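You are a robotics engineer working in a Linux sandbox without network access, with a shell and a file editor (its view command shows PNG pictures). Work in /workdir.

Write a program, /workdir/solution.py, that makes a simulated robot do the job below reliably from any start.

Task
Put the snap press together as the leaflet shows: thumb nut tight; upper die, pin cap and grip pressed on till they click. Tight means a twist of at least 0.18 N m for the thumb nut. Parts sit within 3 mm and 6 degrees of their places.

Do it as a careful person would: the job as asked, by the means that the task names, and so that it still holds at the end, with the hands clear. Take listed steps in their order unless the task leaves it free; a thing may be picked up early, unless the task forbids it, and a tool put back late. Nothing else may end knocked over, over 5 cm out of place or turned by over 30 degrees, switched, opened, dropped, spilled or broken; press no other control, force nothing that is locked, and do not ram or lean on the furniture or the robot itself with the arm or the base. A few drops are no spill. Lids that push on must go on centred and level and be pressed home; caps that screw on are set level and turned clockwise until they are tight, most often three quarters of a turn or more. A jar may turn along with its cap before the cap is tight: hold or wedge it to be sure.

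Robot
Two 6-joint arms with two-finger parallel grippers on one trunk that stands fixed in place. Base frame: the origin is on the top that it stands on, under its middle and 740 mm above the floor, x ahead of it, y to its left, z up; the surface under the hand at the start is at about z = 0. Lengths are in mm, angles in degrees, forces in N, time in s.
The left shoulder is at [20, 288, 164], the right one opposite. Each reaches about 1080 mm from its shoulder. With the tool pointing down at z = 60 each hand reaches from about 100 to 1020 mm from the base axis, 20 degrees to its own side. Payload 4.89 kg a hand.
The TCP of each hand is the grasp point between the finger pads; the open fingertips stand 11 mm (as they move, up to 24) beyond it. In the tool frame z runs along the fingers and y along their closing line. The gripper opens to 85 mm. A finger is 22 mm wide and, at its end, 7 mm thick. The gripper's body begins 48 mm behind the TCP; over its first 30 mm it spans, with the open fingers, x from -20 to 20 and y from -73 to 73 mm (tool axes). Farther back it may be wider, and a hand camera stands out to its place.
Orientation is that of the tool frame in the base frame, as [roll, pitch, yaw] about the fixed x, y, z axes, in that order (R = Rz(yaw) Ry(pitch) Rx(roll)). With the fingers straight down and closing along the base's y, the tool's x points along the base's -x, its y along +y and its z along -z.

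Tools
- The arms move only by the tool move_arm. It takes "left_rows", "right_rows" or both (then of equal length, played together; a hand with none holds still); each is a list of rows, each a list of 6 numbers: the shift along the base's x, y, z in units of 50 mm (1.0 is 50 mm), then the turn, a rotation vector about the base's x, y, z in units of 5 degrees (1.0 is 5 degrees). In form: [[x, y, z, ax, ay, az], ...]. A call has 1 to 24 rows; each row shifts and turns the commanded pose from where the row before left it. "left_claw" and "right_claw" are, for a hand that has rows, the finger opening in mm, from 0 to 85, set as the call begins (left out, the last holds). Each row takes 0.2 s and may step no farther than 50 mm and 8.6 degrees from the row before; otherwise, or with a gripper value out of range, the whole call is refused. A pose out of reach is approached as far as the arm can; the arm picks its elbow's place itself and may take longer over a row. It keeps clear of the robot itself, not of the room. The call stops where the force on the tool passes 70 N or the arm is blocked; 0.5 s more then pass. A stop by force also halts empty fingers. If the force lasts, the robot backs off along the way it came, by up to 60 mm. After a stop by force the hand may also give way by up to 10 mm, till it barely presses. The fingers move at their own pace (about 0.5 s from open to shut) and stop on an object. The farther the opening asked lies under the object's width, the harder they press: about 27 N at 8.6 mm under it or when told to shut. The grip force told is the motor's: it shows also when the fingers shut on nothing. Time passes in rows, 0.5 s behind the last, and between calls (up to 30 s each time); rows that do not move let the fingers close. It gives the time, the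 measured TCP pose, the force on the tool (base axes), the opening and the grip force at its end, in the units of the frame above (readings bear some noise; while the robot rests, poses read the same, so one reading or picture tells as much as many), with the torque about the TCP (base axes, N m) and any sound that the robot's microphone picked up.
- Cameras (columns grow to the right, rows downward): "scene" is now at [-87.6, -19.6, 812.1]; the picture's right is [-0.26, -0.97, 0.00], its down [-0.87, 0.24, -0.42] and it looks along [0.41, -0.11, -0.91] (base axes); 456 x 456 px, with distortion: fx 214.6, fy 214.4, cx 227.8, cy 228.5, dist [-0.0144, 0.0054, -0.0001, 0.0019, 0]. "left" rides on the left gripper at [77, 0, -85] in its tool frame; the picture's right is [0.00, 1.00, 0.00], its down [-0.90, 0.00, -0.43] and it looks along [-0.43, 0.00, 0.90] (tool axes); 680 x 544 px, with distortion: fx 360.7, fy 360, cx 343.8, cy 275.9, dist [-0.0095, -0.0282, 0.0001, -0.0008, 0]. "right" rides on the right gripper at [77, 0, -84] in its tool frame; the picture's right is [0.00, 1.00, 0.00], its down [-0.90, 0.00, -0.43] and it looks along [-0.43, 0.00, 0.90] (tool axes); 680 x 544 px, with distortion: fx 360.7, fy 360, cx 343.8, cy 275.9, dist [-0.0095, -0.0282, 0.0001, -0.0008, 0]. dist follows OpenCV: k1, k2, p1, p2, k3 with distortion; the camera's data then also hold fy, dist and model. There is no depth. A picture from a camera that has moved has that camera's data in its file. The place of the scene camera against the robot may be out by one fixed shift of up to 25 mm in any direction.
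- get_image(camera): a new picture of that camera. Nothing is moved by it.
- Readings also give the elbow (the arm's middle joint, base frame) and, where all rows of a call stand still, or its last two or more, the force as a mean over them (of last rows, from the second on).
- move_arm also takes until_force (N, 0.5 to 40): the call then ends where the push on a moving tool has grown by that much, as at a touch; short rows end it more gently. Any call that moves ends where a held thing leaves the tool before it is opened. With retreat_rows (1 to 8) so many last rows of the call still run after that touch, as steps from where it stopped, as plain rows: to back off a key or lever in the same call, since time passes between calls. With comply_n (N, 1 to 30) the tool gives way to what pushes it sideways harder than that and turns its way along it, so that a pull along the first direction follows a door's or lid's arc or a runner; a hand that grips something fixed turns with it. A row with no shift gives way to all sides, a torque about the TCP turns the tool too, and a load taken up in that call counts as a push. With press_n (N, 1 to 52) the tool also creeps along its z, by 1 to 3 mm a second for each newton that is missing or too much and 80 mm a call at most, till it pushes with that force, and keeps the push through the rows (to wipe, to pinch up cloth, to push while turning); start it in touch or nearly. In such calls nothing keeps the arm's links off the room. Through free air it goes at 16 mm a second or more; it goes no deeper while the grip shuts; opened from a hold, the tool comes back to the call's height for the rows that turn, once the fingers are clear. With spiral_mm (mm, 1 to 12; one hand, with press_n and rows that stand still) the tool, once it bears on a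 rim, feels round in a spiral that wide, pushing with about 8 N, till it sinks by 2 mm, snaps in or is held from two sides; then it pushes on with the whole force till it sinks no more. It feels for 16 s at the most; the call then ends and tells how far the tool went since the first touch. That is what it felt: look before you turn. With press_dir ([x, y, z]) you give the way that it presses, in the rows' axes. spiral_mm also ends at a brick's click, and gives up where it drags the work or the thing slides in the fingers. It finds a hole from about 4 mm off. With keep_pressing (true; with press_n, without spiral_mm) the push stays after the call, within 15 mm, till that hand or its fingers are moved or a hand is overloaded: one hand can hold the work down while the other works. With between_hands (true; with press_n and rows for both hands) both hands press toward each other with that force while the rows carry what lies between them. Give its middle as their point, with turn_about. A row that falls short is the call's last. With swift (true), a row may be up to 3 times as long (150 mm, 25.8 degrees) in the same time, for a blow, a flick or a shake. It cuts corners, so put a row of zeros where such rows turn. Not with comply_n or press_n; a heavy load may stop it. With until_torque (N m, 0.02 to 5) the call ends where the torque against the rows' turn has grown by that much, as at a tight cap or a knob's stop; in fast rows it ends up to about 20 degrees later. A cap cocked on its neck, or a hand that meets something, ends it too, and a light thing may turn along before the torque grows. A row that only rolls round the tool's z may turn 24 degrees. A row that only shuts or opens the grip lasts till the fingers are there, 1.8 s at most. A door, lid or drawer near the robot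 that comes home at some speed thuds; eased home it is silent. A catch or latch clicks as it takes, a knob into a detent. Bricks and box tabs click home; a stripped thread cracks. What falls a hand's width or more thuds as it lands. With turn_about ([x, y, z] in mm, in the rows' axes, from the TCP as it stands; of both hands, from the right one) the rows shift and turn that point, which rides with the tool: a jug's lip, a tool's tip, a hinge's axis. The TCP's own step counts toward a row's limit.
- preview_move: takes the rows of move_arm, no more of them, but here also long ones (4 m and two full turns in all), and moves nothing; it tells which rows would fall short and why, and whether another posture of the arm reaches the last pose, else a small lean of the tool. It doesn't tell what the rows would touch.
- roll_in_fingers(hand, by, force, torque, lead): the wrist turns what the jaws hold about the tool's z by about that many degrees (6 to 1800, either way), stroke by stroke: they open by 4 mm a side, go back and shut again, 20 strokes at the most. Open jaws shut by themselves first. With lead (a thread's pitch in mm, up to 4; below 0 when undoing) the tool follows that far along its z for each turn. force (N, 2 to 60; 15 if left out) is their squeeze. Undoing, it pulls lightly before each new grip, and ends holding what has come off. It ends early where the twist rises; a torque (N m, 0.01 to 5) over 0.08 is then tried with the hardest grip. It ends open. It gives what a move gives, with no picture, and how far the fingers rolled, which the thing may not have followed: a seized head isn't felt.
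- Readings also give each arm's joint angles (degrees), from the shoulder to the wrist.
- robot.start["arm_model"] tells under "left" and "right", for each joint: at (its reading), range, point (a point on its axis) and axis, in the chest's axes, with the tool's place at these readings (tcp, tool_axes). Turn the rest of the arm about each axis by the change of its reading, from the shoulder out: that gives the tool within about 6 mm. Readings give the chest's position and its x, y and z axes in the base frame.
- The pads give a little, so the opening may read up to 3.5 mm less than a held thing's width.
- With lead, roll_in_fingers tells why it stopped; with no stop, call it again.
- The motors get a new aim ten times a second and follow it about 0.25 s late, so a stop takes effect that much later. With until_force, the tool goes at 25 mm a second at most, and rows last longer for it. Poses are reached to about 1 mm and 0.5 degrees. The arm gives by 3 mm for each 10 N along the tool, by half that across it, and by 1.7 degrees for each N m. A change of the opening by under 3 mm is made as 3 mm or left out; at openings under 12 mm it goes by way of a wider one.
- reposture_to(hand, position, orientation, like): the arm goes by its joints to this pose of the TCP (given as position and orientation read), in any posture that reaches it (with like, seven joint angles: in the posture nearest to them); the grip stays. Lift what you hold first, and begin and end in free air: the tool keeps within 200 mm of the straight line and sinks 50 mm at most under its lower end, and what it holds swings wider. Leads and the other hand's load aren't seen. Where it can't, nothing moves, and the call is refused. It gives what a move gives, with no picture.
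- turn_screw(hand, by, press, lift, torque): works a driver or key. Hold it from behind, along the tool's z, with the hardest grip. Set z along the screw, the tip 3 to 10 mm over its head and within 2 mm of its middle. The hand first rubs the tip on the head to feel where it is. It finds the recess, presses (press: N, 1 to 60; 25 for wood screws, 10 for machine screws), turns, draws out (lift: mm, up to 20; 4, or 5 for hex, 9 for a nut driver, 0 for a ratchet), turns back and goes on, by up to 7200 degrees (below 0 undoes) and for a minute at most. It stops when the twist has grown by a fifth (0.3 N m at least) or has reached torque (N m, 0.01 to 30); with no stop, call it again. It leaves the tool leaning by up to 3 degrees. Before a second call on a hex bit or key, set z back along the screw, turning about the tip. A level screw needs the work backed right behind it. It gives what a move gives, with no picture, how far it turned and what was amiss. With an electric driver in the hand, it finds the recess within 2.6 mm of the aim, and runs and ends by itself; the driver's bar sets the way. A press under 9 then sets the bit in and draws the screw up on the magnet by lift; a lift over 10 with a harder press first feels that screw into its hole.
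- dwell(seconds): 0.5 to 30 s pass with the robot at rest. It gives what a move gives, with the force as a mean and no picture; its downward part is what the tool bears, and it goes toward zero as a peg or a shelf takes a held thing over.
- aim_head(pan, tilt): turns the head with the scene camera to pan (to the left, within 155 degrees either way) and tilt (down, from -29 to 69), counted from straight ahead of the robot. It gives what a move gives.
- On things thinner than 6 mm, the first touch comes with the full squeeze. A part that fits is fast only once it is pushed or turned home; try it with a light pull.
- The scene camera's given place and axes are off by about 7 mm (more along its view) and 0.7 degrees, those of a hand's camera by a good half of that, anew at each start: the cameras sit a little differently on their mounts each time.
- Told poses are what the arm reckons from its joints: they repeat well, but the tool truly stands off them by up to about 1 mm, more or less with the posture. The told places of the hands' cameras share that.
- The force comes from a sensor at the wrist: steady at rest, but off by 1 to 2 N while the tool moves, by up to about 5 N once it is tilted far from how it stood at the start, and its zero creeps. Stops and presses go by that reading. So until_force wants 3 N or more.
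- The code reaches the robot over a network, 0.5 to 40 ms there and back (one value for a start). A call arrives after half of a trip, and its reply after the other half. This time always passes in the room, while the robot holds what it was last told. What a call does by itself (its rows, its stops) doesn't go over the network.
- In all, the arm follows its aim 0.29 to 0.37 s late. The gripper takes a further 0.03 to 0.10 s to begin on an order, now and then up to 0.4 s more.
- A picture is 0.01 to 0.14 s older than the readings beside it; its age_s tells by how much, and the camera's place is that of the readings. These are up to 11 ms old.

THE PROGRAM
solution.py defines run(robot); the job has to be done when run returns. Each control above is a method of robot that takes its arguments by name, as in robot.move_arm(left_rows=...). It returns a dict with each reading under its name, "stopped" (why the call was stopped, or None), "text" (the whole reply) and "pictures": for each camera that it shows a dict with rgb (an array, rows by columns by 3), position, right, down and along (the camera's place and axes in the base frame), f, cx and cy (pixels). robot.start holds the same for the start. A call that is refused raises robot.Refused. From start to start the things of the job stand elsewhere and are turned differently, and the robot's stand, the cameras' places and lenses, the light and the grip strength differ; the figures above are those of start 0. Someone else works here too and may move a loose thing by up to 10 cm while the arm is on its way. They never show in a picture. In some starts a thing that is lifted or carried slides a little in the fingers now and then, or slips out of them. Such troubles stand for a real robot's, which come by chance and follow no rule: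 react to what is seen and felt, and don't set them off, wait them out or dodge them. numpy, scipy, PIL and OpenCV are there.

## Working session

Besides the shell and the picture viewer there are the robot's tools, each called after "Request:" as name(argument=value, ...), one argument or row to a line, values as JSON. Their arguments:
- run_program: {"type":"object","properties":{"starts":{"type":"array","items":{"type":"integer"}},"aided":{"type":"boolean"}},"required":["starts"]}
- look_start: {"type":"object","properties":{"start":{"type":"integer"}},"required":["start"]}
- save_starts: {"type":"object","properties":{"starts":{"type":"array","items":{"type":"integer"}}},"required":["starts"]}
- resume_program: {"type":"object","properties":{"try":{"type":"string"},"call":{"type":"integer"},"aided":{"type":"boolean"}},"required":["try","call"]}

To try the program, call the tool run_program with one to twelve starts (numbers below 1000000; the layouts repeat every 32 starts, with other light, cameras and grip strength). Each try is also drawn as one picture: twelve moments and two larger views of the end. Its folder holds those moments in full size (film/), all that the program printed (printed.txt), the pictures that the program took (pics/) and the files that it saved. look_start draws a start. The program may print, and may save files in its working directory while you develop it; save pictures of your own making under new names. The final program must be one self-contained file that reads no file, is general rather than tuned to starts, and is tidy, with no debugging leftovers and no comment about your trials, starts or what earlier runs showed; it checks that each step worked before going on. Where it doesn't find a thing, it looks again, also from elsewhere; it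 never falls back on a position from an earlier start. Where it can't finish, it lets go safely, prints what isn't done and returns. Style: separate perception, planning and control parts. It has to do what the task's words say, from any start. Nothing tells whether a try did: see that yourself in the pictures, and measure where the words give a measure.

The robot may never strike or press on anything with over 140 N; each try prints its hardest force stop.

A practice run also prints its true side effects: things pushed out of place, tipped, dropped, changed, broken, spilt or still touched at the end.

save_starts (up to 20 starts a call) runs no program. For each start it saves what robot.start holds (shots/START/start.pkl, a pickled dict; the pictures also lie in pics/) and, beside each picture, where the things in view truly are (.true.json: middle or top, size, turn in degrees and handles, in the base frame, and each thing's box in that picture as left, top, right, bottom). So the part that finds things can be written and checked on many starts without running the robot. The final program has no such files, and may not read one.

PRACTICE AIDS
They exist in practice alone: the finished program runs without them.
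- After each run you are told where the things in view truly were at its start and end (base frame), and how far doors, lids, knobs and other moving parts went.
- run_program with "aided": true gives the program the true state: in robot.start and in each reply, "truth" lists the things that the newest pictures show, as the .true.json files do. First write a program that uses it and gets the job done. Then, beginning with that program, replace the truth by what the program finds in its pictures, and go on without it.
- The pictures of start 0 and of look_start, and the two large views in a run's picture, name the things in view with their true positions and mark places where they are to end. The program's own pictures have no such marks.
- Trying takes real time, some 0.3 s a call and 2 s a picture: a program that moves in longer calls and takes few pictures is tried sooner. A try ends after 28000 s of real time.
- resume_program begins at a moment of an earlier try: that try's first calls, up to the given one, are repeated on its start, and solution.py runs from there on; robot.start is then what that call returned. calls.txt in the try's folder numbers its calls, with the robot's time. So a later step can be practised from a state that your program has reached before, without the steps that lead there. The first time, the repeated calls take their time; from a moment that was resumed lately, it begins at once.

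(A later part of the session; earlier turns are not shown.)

```bash
cd /workdir && ls && wc -l src/*.py dev/*.py dev/s/*.py && cat src/a_geometry.py src/b_models.py
```

```text
dev
explore1.py
explore2.py
explore3.py
pics
runs
shots
solution.py
src
start0
tr.py
   357 src/a_geometry.py
   233 src/b_models.py
   456 src/c_perception.py
   257 src/d_planning.py
   117 src/e_control.py
   200 src/f_workshop.py
   113 src/g_job.py
    43 dev/base.py
     7 dev/build.py
    31 dev/collect.py
    48 dev/collect2.py
    11 dev/data.py
    27 dev/dims.py
    11 dev/dm.py
   131 dev/fit.py
    89 dev/kin0.py
    51 dev/lib.py
    30 dev/m_boards.py
    15 dev/m_fing.py
    44 dev/m_parts.py
    26 dev/m_press.py
    15 dev/mont.py
    12 dev/ortho.py
    15 dev/tri.py
   123 dev/wrap.py
     6 dev/s/s1.py
    13 dev/s/s2.py
    21 dev/s/s3.py
  2502 total
"""Puts the snap press together as its leaflet shows.

Lengths are in mm, angles in degrees, forces in N.  A pose is a 4 x 4 matrix.
The file has five parts: geometry and models, perception, planning, control,
and the job itself.
"""
import copy
import functools
import itertools
import math
from dataclasses import dataclass, field

import cv2
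import numpy as np
from scipy.spatial.transform import Rotation


class Trouble(Exception):
    """A step went wrong in a way that another attempt may put right."""


# =============================================================================
# Geometry and models
# =============================================================================

SAME = np.eye(4)
UP = np.array([0.0, 0.0, 1.0])


def shift(x, y, z):
    pose = np.eye(4)
    pose[:3, 3] = x, y, z
    return pose


def turn(x, y, z):
    """The pose that turns by this rotation vector."""
    pose = np.eye(4)
    pose[:3, :3] = cv2.Rodrigues(np.radians(np.array([x, y, z], float)))[0]
    return pose


def inverse(pose):
    back = np.eye(4)
    back[:3, :3] = pose[:3, :3].T
    back[:3, 3] = -pose[:3, 3] @ pose[:3, :3]
    return back


def carry(pose, points):
    return np.asarray(points, float) @ pose[:3, :3].T + pose[:3, 3]


def placed(pose, balls):
    return np.hstack([carry(pose, balls[:, :3]), balls[:, 3:]])


def cross(a, b):
    return np.array([a[1] * b[2] - a[2] * b[1], a[2] * b[0] - a[0] * b[2], a[0] * b[1] - a[1] * b[0]])


def unit(vector):
    vector = np.asarray(vector, float)
    return vector / (np.linalg.norm(vector, axis=-1, keepdims=True) + 1e-12)


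def rotation_vector(pose):
    return Rotation.from_matrix(pose[:3, :3]).as_rotvec(degrees=True)


def angle_between(a, b):
    return math.degrees(math.acos(np.clip(unit(a) @ unit(b), -1, 1)))


def pointing(axis):
    """The least turn that takes z to this direction."""
    hinge = cross(UP, unit(axis))
    hinge = unit(hinge) if np.linalg.norm(hinge) > 1e-9 else np.array([1.0, 0, 0])
    return turn(*hinge * angle_between(UP, axis))


def leaning(heading, tilt, roll=0):
    """A tool orientation: z points down, tilted towards the heading.

    With no roll the camera is on the upper side of the hand.
    """
    return turn(0, 0, heading) @ turn(0, -tilt, 0) @ turn(180, 0, 0) @ turn(0, 0, roll)


def between(a, b, share):
    """The pose at this share of the straight way from a to b."""
    pose = turn(*share * rotation_vector(b @ inverse(a))) @ a
    pose[:3, 3] = a[:3, 3] + share * (b[:3, 3] - a[:3, 3])
    return pose


def spread(low, high, step):
    """Evenly spaced values from low to high, no more than a step apart."""
    return np.linspace(low, high, max(1, math.ceil(abs(high - low) / step - 1e-9)) + 1)


class Solids:
    """A set of boxes and cylinders that answers distance and sight queries.

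    A row holds a frame (9 + 3 numbers), half sizes (3), whether it is round,
    and a margin that is added to distances from it.
    """

    def __init__(self, rows=()):
        self.rows = np.array(rows, float).reshape(-1, 17)
        self.axes = self.rows[:, :9].reshape(-1, 3, 3)
        self.centres = self.rows[:, 9:12]
        self.halves = self.rows[:, 12:15]
        self.round = self.rows[:, 15] > 0
        self.margins = self.rows[:, 16]

    @classmethod
    def one(cls, frame, halves, is_round):
        return cls([[*frame[:3, :3].ravel(), *frame[:3, 3], *halves, is_round, 0]])

    @classmethod
    def union(cls, sets):
        return cls(np.vstack([np.zeros((0, 17))] + [s.rows for s in sets]))

    def __add__(self, other):
        return Solids.union([self, other])

    def moved(self, pose, margin=0.0):
        rows = self.rows.copy()
        rows[:, :9] = (pose[:3, :3] @ self.axes).reshape(-1, 9)
        rows[:, 9:12] = carry(pose, self.centres)
        rows[:, 16] += margin
        return Solids(rows)

    def grown(self, by):
        rows = self.rows.copy()
        rows[:, 12:15] += by
        return Solids(rows)

    def near(self, point, reach):
        return Solids(self.rows[self.distances(np.array([point]))[:, 0] < reach])

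    def in_line(self, point, eye, reach):
        """The solids that may stand between the eye and what lies within reach of a point."""
        way = point - eye
        shares = np.clip((self.centres - eye) @ way / (way @ way), 0, 1)
        aside = np.linalg.norm(self.centres - eye - shares[:, None] * way, axis=1)
        return Solids(self.rows[aside < reach + np.linalg.norm(self.halves, axis=1)])

    def local(self, points):
        """The x, y and z of every point in every solid's frame."""
        axes = self.axes.transpose(2, 0, 1)
        return axes @ points.T - (axes * self.centres).sum(2, keepdims=True)

    def distances(self, points):
        """Signed distance of every point from every solid."""
        x, y, z = np.abs(self.local(points))
        x[self.round], y[self.round] = np.sqrt(x[self.round] ** 2 + y[self.round] ** 2), -1e6
        x, y, z = (values - half[:, None] for values, half in zip((x, y, z), self.halves.T))
        outside = np.sqrt(np.maximum(x, 0) ** 2 + np.maximum(y, 0) ** 2 + np.maximum(z, 0) ** 2)
        return outside + np.minimum(np.maximum(np.maximum(x, y), z), 0) + self.margins[:, None]

    def clearance(self, balls, cap=60.0):
        """Least gap to these balls (x, y, z, radius), told up to a cap."""
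        middle = balls[:, :3].mean(0)
        reach = (np.linalg.norm(balls[:, :3] - middle, axis=1) + balls[:, 3]).max()
        close = self.near(middle, reach + cap)
        return (close.distances(balls[:, :3]) - balls[:, 3]).min(initial=cap)

    def hide(self, points, eye):
        """Which points lie behind a solid as seen from the eye."""
        start = self.local(points)
        ray = self.local(np.array([eye])) - start
        ray[np.abs(ray) < 1e-9] = 1e-9
        halves = self.halves.T[..., None] - 0.15
        first, second = (-halves - start) / ray, (halves - start) / ray
        enter, leave = np.minimum(first, second), np.maximum(first, second)
        flat, slope = start[:2, self.round], ray[:2, self.round]
        a, b = (slope ** 2).sum(0), (slope * flat).sum(0)
        root = np.sqrt(np.maximum(b * b - a * ((flat ** 2).sum(0) - halves[0, self.round] ** 2), 0))
        enter[0, self.round], leave[0, self.round] = (-b - root) / a, (-b + root) / a
        enter, leave = enter.max(0), leave.min(0)
        return ((leave > np.maximum(enter, 0)) & (enter < 1)).any(0)


class Shape:
    """A piece of a model: its solid, its edges and balls that cover its skin."""

    solid = Solids()
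    edges = np.zeros((0, 6))
    balls = np.zeros((0, 4))

    def contour(self, eye):
        """Points and tangents of the edges that depend on the viewpoint."""
        return np.zeros((0, 6))


def line_edges(a, b, step):
    a, b = np.asarray(a, float), np.asarray(b, float)
    count = max(2, round(np.linalg.norm(b - a) / step))
    shares = (np.arange(count)[:, None] + 0.5) / count
    return np.hstack([a + (b - a) * shares, np.tile(unit(b - a), (count, 1))])


def circle_edges(centre, axis, radius, step):
    across, along = pointing(axis)[:3, :2].T
    angles = np.linspace(0, 2 * np.pi, max(10, round(2 * np.pi * radius / step)), endpoint=False)[:, None]
    return np.hstack([np.asarray(centre) + radius * (across * np.cos(angles) + along * np.sin(angles)),
                      along * np.cos(angles) - across * np.sin(angles)])


class Line(Shape):
    def __init__(self, a, b, step=3):
        self.edges = line_edges(a, b, step)


class Ring(Shape):
    def __init__(self, centre, radius, axis=UP, step=2.5):
        self.edges = circle_edges(centre, axis, radius, step)


class Box(Shape):
    """A box; step is the spacing of its edge samples (None: no edges to be seen).

    joined names the faces, such as '-z', along which it merges with a neighbour.
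    """

    def __init__(self, xs, ys, zs, step=None, joined=(), frame=SAME, grid=8):
        self.spans = np.sort(np.array([xs, ys, zs], float))
        self.frame, self.grid = frame, grid
        self.solid = Solids.one(frame @ shift(*self.spans.mean(1)), np.ptp(self.spans, axis=1) / 2, False)
        lines = []
        for along, sides in itertools.product(range(3), itertools.product((0, 1), repeat=2)):
            across = [axis for axis in range(3) if axis != along]
            if step and not any("-+"[side] + "xyz"[axis] in joined for axis, side in zip(across, sides)):
                ends = np.empty((2, 3))
                ends[:, along] = self.spans[along]
                ends[:, across] = self.spans[across, sides]
                lines.append(line_edges(*carry(frame, ends), step))
        self.edges = np.vstack([Shape.edges] + lines)

    def balls(self):
        points = np.array(list(itertools.product(*(spread(*span, self.grid) for span in self.spans))))
        on_skin = (np.isclose(points, self.spans[:, 0]) | np.isclose(points, self.spans[:, 1])).any(1)
        return np.pad(carry(self.frame, points[on_skin]), ((0, 0), (0, 1)))

    @property
    def corners(self):
        return carry(self.frame, list(itertools.product(*self.spans)))


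class Rod(Shape):
    """A cylinder, or a cone if two radii are given; rims tells which ends show an edge."""

    def __init__(self, a, b, radius, step=None, rims="ab"):
        self.a, self.b = np.asarray(a, float), np.asarray(b, float)
        self.radii = np.broadcast_to(np.asarray(radius, float), 2)
        self.step, self.axis, self.length = step, unit(self.b - self.a), np.linalg.norm(self.b - self.a)
        self.solid = Solids.one(shift(*(self.a + self.b) / 2) @ pointing(self.axis),
                                (self.radii.min(), self.radii.min(), self.length / 2), True)
        if step:
            self.edges = np.vstack([Shape.edges] + [
                circle_edges(end, self.axis, r, step)
                for key, end, r in zip("ab", (self.a, self.b), self.radii) if key in rims])

    def hoops(self, shares, step):
        return np.vstack([circle_edges(self.a + share * (self.b - self.a), self.axis,
                                       np.interp(share, (0, 1), self.radii), step)[:, :3] for share in shares])

    def balls(self):
        return np.pad(self.hoops(spread(0, 1, 12 / self.length), 8), ((0, 0), (0, 1)))

    def corners(self):
        return self.hoops((0, 1), 4)

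    def contour(self, eye):
        height = (eye - self.a) @ self.axis
        outward = eye - self.a - height * self.axis
        radius = self.radii[0] + (self.radii[1] - self.radii[0]) * height / self.length
        cosine = radius / (np.linalg.norm(outward) + 1e-9)
        if not self.step or abs(cosine) >= 1:
            return super().contour(eye)
        outward = unit(outward)
        sideways = cross(self.axis, outward) * math.sqrt(1 - cosine ** 2)
        return np.vstack([line_edges(self.a + side * self.radii[0], self.b + side * self.radii[1], self.step)
                          for side in (outward * cosine + sideways, outward * cosine - sideways)])


def rod_balls(a, b, radius):
    shares = spread(0, 1, radius / np.linalg.norm(b - a))[:, None]
    return np.hstack([a + (b - a) * shares, np.full_like(shares, radius)])


class Link(Rod):
    """A rod with round ends, as the links of the robot have."""

    def balls(self):
        return rod_balls(self.a, self.b, self.radii[0])


class Model:
    """The shape of one rigid thing in its own frame.

    The shapes are of the colour named, the trim is of any other.  twins are
    the turns about its centre after which its silhouette is much the same.
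    """

    def __init__(self, *shapes, colour="grey", trim=(), twins=()):
        self.coloured, self.shapes, self.colour = shapes, (*shapes, *trim), colour
        self.twins = [SAME] + [turn(*vector) for vector in twins]
        self.solids = Solids.union([shape.solid for shape in self.shapes])
        self.edges = np.vstack([shape.edges for shape in self.shapes])

    def balls(self):
        return np.vstack([shape.balls for shape in self.shapes])

    def hulls(self):
        return [shape.corners for shape in self.coloured if len(shape.solid.rows)]

    def centre(self):
        corners = np.vstack(self.hulls or [self.edges[:, :3]])
        return (corners.min(0) + corners.max(0)) / 2

    def girth(self):
        """The middle one of its three extents."""
        return np.median(np.ptp(np.vstack(self.hulls), axis=0))

    def is_round(self):
        return not any(isinstance(shape, Box) for shape in self.shapes)

    def radius(self):
        return np.linalg.norm(np.vstack([self.edges[:, :3], *self.hulls]) - self.centre, axis=1).max()

    def outline(self, eye):
        """Points and tangents of the edges that the thing itself does not hide."""
        edges = np.vstack([self.edges] + [shape.contour(eye) for shape in self.shapes])
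        return edges[~self.solids.hide(edges[:, :3], eye)]


def upright(x, y, zs, radius, step=None, rims="ab"):
    return Rod((x, y, zs[0]), (x, y, zs[1]), radius, step, rims)


def section(zs, radius, rims="ab", step=2.0):
    """A stretch of a turned part, whose axis is z."""
    return upright(0, 0, zs, radius, step, rims)


# --- The press.  Its frame lies under the middle of its board: the threaded stud
# --- stands at -x, and the head reaches out to -y.

DIE_Y, POST_Y, STUD_X, DOWEL_X = -35.0, 5.0, -70.0, 60.0
PLATE_TOP, ANVIL_TOP, HEAD_TOP = 29.3, 43.0, 130.0
PIVOT = (0.0, 30.0, 180.6)
FORK_HALF = 15.4
BOARD_TOP = 8.0

PRESS = Model(
    Box((-35, 35), (-64, 86), (17.5, PLATE_TOP)),
    upright(0, DIE_Y, (100, HEAD_TOP), 18.95, 3), Ring((0, DIE_Y, HEAD_TOP), 11.8),
    Box((-13.6, 13.6), (-21, 13), (100, HEAD_TOP), 4, joined=("-y", "+y")),
    Box((-15, 15), (13, 50), (100, HEAD_TOP)),
    Box((-15, 15), (30, 68), (PLATE_TOP, HEAD_TOP)),
    Box((-15, 15), (68, 80), (PLATE_TOP, 95)),
    Box((-7.8, 7.8), (16, 42), (HEAD_TOP, 170)),
    *(Box((side * 7.8, side * FORK_HALF), (13.2, 46.8), (HEAD_TOP, 195.8), 3, joined=("-z",)) for side in (-1, 1)),
    *(Ring((side * FORK_HALF, *PIVOT[1:]), 4.55, (1, 0, 0)) for side in (-1, 1)),
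    colour="green", twins=[(0, 0, 180)],
    trim=(upright(0, DIE_Y, (PLATE_TOP, ANVIL_TOP), 14.2, 3), Ring((0, DIE_Y, ANVIL_TOP), 5.4),
          *(upright(x, POST_Y, (17.5, PLATE_TOP), 11.3, 3) for x in (STUD_X, DOWEL_X)),
          upright(STUD_X, POST_Y, (PLATE_TOP, 48), 3), upright(DOWEL_X, POST_Y, (PLATE_TOP, 45), 3)))

PRESS_BOARD = Model(Box((-95, 95), (-110, 110), (0, 17.5)), colour="brown")

SMALL_BOARD = Model(
    Box((-95, 95), (-85, 85), (0, 7.8), 8),
    Box((40, 80), (-75, 75), (7.8, 29.7), 8),
    *(upright(0, y, (7.8, 17.5), 6.7, 4) for y in (-45, 45)),
    colour="brown", twins=[(0, 0, 90), (0, 0, 180), (0, 0, 270)])

LEVER_BOARD = Model(
    Box((-109.7, 109.7), (-109.7, 109.7), (0, 7.8), 8),
    Box((-95, -65), (55, 85), (7.8, 29.7), 6),
    upright(-80, -70, (7.8, 29.5), 4.3, 4),
    *(Box((-25, 25), (y - 3.9, y + 3.9), (7.8, 17.7), 6) for y in (-45, 45)),
    *(Box((50, 100), (y - 4.8, y + 4.8), (7.8, 17.7), 6) for y in (-5, 85)),
    *(Box((x - 3, x + 3), (y - 4.8, y + 4.8), (17.7, 24)) for x in (64.5, 85.5) for y in (-5, 85)),
    colour="brown", twins=[(0, 0, 90), (0, 0, 180), (0, 0, 270)])

LEAFLET = Model(
    Box((0, 4), (-210, 210), (0, 297), 12, frame=shift(-96.5, 0, 0) @ turn(0, 27, 0)), colour="paper",
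    trim=(Box((38, 96.5), (-210, 210), (0, 265)), Box((-25, 38), (-210, 210), (0, 135))))

# --- The parts.  Each goes to its seat along its own -z.  A turned part has its
# --- origin in the middle of the end that goes first.

TANG = shift(0, -105, 0) @ turn(65, 0, 0)

MODELS = {
    "edge guide": Model(
        Box((-87, 76.8), (-14.85, 14.85), (0, 4.85), 4),
        Box((-39.7, 39.7), (-14.85, -11.3), (4.85, 20.75), 4, joined=("-z",)),
        *(Ring((x, 0, 4.85), 3.8) for x in (STUD_X, DOWEL_X)), twins=[(0, 0, 180)]),
    "thumb nut": Model(section((0, 4), 7.85, "a"), section((4, 15), 14.1), Ring((0, 0, 15), 3.1),
                       Ring((0, 0, 0), 3.1), twins=[(180, 0, 0)]),
    "lower die": Model(section((0, 11), 4, ""), section((11, 22), 9.5), colour="brass"),
    "guide bushing": Model(section((0, 2), (8.35, 9.9), "a"), section((2, 28), 9.9, "b"), section((28, 37), 15.35),
                           Ring((0, 0, 37), 12.6), Ring((0, 0, 0), 7.4), colour="brass"),
    "return spring": Model(section((0, 25.5), 10.2), colour="wire"),
    "ram": Model(section((0, 6), 3, ""), section((6, 82), 7, "a", 3), section((82, 89.3), 12.5)),
    "upper die": Model(section((0, 16), 7), Ring((0, 0, 0), 4), colour="brass", twins=[(180, 0, 0)]),
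    "press lever": Model(
        Box((-6.9, 6.9), (-105, 15), (-9.8, 9.8), 4),
        *(Ring((side * 6.9, 0, 0), 4.55, (1, 0, 0)) for side in (-1, 1)),
        colour="green", twins=[(0, 0, 180), (0, 180, 0), (180, 0, 0)],
        trim=(Rod(*carry(TANG, [(0, 0, 0), (0, 0, 9)]), 6.9, 3, "b"),
              Rod(*carry(TANG, [(0, 0, 9), (0, 0, 57)]), 5, 3, ""))),
    "pivot pin": Model(section((0, 9.5), 3, ""), section((9.5, 42), 4, "a"), section((42, 51.6), 9.5)),
    "pin cap": Model(section((0, 12.5), 10), section((12.5, 14), (10, 8.5), "b"), Ring((0, 0, 0), 4.2),
                     colour="red", twins=[(180, 0, 0)]),
    "lever grip": Model(section((0, 4), (11.4, 10.35), "a"), section((4, 35), (10.35, 11.35), "", 3),
                        section((35, 66), (11.35, 12.35), "", 3), section((66, 72), (12.35, 9), "b"),
                        Ring((0, 0, 0), 6.2), twins=[(180, 0, 0)]),
}


@dataclass(frozen=True)
class Part:
    """How a part is handled.

    seat is its pose on its host, and lead how far before that it is still
    clear of what takes it.  The fingers hold it on a stretch (span) of the z
    axis of the handle, closing along the handle's y on that width; slant is
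    the best angle between them and the handle's -z.
    """
    host: str
    seat: np.ndarray
    lead: float
    span: tuple
    width: float
    slant: float
    handle: np.ndarray = field(default_factory=lambda: SAME)


PARTS = {
    "edge guide": Part("press", shift(0, POST_Y, PLATE_TOP), 24, (42, 68), 29.7, 70,
                       shift(0, 0, 2.4) @ turn(0, -90, 0)),
    "thumb nut": Part("press", shift(STUD_X, POST_Y, PLATE_TOP + 4.85), 19, (4, 15), 28, 20),
    "lower die": Part("press", shift(0, DIE_Y, ANVIL_TOP - 11), 16, (11, 22), 19, 50),
    "guide bushing": Part("press", shift(0, DIE_Y, HEAD_TOP - 28), 33, (28, 37), 30, 0),
    "return spring": Part("guide bushing", shift(0, 0, 33), 9, (10, 25.5), 18, 0),
    "ram": Part("guide bushing", shift(0, 0, -23.5), 87, (82, 89.3), 25, 0),
    "upper die": Part("ram", shift(0, 0, 6) @ turn(180, 0, 0), 11, (2, 16), 14, 110),
    "press lever": Part("press", shift(*PIVOT), 31, (40, 75), 13.8, 90, turn(90, 0, 0) @ turn(0, 0, 90)),
    "pivot pin": Part("press", shift(*PIVOT) @ turn(0, -90, 0) @ shift(0, 0, -42 + FORK_HALF), 47, (42, 51.6), 19, 40),
    "pin cap": Part("pivot pin", shift(0, 0, 9.5) @ turn(180, 0, 0), 15, (2, 12.5), 20, 40),
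    "lever grip": Part("press lever", TANG @ shift(0, 0, 9), 54, (25, 64), 23, 60),
}

# Where the boards keep the parts that they have a place for.
HOMES = {
    "lower die": ("small board", shift(60, -45, 19)),
    "ram": ("small board", shift(60, 45, 8)),
    "upper die": ("small board", shift(-60, -45, 24) @ turn(180, 0, 0)),
    "pivot pin": ("lever board", shift(-80, 70, 8.5)),
    "press lever": ("lever board", shift(75, 85, 28)),
}

# --- The robot.  The left arm is the mirror image of the right one.

MIRROR = np.diag([1.0, -1, 1, 1])
SHOULDER = np.array([60.0, -420, 164])
UPPER_ARM, FOREARM, WRIST_OFFSET, WRIST_LINK, TOOL_LENGTH = 425.0, 392.0, 134.0, 100.0, 242.0
JOINT_RANGE = np.array([[-160, 160], [-90, 108], [6, 160], [-62, 268], [14, 166], [-170, 170]], float)
CAMERA_PLACE = np.array([77.0, 0, -85])
FULL_OPENING = 85.0

ROOM = Model(
    Box((-400, 1000), (-1000, 1000), (-100, 0)),
    Box((735, 1000), (-1000, 1000), (0, 1000)),
    Box((200, 1000), (-1000, 1000), (730, 1000)),
    upright(0, 0, (0, 150), 62), Rod((0, 0, 100), (-60, 0, 900), 35),
    *(upright(SHOULDER[0], side * SHOULDER[1], (0, 235), 75) for side in (-1, 1)))

# What stands at the two ends of the bench, in whose middle the press is.
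BENCH_ENDS = Model(Box((-500, 700), (-1200, -650), (0, 1000)), Box((-130, 700), (655, 1200), (0, 1000)))


def fingertip(opening):
    """How far the fingertips stand beyond the TCP: they swing forward as they shut."""
    return math.sqrt(57.5 ** 2 - (opening / 2 - 5.7) ** 2) - 33.5


@functools.lru_cache(maxsize=None)
def hand_model(opening, with_camera=True):
    """The gripper in the tool frame, at an opening in whole mm."""
    tip, half = fingertip(opening), opening / 2
    swing = math.radians(46 * (1 - opening / FULL_OPENING) - 7)
    shapes = [Link((0, 0, -150), (0, 0, -128), 39), Rod((0, 0, -115), (0, 0, -102), 39),
              Box((-20, 20), (-38, 38), (-103, -62), grid=20),
              Box((-58, -32), (-20, 20), (-120, -82), grid=13)]
    if with_camera:
        shapes += [Box((-14, 14), (-16, 16), (-28, 0), frame=shift(74, 0, -87) @ turn(0, -25.5, 0), grid=14),
                   Link((38, 0, -122), (66, 0, -108), 10)]
    for side in (-1, 1):
        knuckle = (side * (30.6 + 31.7 * math.cos(swing)), -83.5 + 31.7 * math.sin(swing))
        heel = (side * (half + 25.5), tip - 51)
        shapes += [Box((-11, 11), (side * half, side * (half + 7.5)), (tip - 37.5, tip), grid=7.5),
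                   Box((-9, 9), (side * (half + 7.5), side * (half + 13.5)), (tip - 40, tip - 4), grid=9)]
        for x in (-1, 1):
            shapes += [Link((x * 7, *knuckle), (x * 7, *heel), 8),
                       Link((x * 12.5, side * 13.2, -77.5), (x * 8, side * (half + 7.6), tip - 44.5), 7.5)]
    return Model(*shapes)


def pad_model(opening):
    """The sharp edges of the finger pads that the hand's own camera sees."""
    tip, lines = fingertip(opening) - 0.8, []
    for side in (-1, 1):
        face, seam, back = (side * (opening / 2 + depth) for depth in (0, 1.25, 6.5))
        lines += [Line((11, seam, tip - 36), (11, seam, tip - 5), 2),
                  Line((11, back, tip - 36), (11, back, tip - 5), 2),
                  Line((11, seam, tip - 37.5), (11, back, tip - 37.5), 1),
                  Line((-11, face, tip - 36), (-11, face, tip - 5), 2),
                  Line((-7, face, tip), (7, face, tip), 2),
                  Line((10, seam, tip - 1.2), (10, back, tip - 1.2), 1)]
    return Model(*lines)


def arm_chain(side, joints):
    """The tool pose at these joint angles, and the links as (end, end, radius)."""
    pan, lift, elbow, pitch, yaw, roll = np.radians(joints)
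    ahead = np.array([math.cos(pan), math.sin(pan), 0])
    across = np.array([-ahead[1], ahead[0], 0])

    def along(angle):
        return ahead * math.sin(angle) + UP * math.cos(angle)

    bend = SHOULDER + UPPER_ARM * along(lift)
    wrist = bend + FOREARM * along(lift + elbow)
    link = along(lift + elbow - pitch + math.pi / 2)
    centre = wrist + WRIST_OFFSET * across + WRIST_LINK * link
    z = along(lift + elbow - pitch + math.pi) * math.sin(yaw) + across * math.cos(yaw)
    x = -link * math.cos(roll) - cross(z, link) * math.sin(roll)
    pose = np.eye(4)
    pose[:3] = np.column_stack([x, cross(z, x), z, centre + TOOL_LENGTH * z])
    links = [(SHOULDER + 138 * across, bend + 138 * across, 62), (bend + 138 * across, bend, 62),
             (bend + 7 * across, wrist + 7 * across, 48), (wrist - 10 * across, wrist + 134 * across, 50),
             (centre - 120 * link, centre + 10 * link, 50), (centre - 20 * z, centre + 80 * z, 48)]
    if side == "left":
        flip = MIRROR[:3, :3]
        return MIRROR @ pose @ MIRROR, [(flip @ a, flip @ b, radius) for a, b, radius in links]
    return pose, links


def arm_joints(side, pose, slack=0.0):
    """The elbow-up joint angles that reach a tool pose, or None."""
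    if side == "left":
        pose = MIRROR @ pose @ MIRROR
    x, z = pose[:3, 0], pose[:3, 2]
    centre = pose[:3, 3] - TOOL_LENGTH * z - SHOULDER
    reach = math.hypot(centre[0], centre[1])
    if reach < WRIST_OFFSET + 30 - slack:
        return None
    pan = math.atan2(centre[1], centre[0]) - math.asin(WRIST_OFFSET / reach)
    ahead = np.array([math.cos(pan), math.sin(pan), 0])
    across = np.array([-ahead[1], ahead[0], 0])
    slope = math.atan2(z @ ahead, z[2]) % (2 * math.pi) - math.pi / 2
    link = ahead * math.sin(slope) + UP * math.cos(slope)
    wrist = centre - WRIST_OFFSET * across - WRIST_LINK * link
    cosine = (wrist @ wrist - UPPER_ARM ** 2 - FOREARM ** 2) / (2 * UPPER_ARM * FOREARM)
    if abs(cosine) > 1:
        return None
    elbow = math.acos(cosine)
    lift = math.atan2(wrist @ ahead, wrist[2]) - math.atan2(FOREARM * math.sin(elbow), UPPER_ARM + FOREARM * cosine)
    joints = np.degrees([pan, lift, elbow, lift + elbow + math.pi / 2 - slope,
                         math.acos(np.clip(z @ across, -1, 1)), math.atan2(-x @ cross(z, link), -x @ link)])
    within = np.all(joints >= JOINT_RANGE[:, 0] - slack) and np.all(joints <= JOINT_RANGE[:, 1] + slack)
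    return joints if within else None
```

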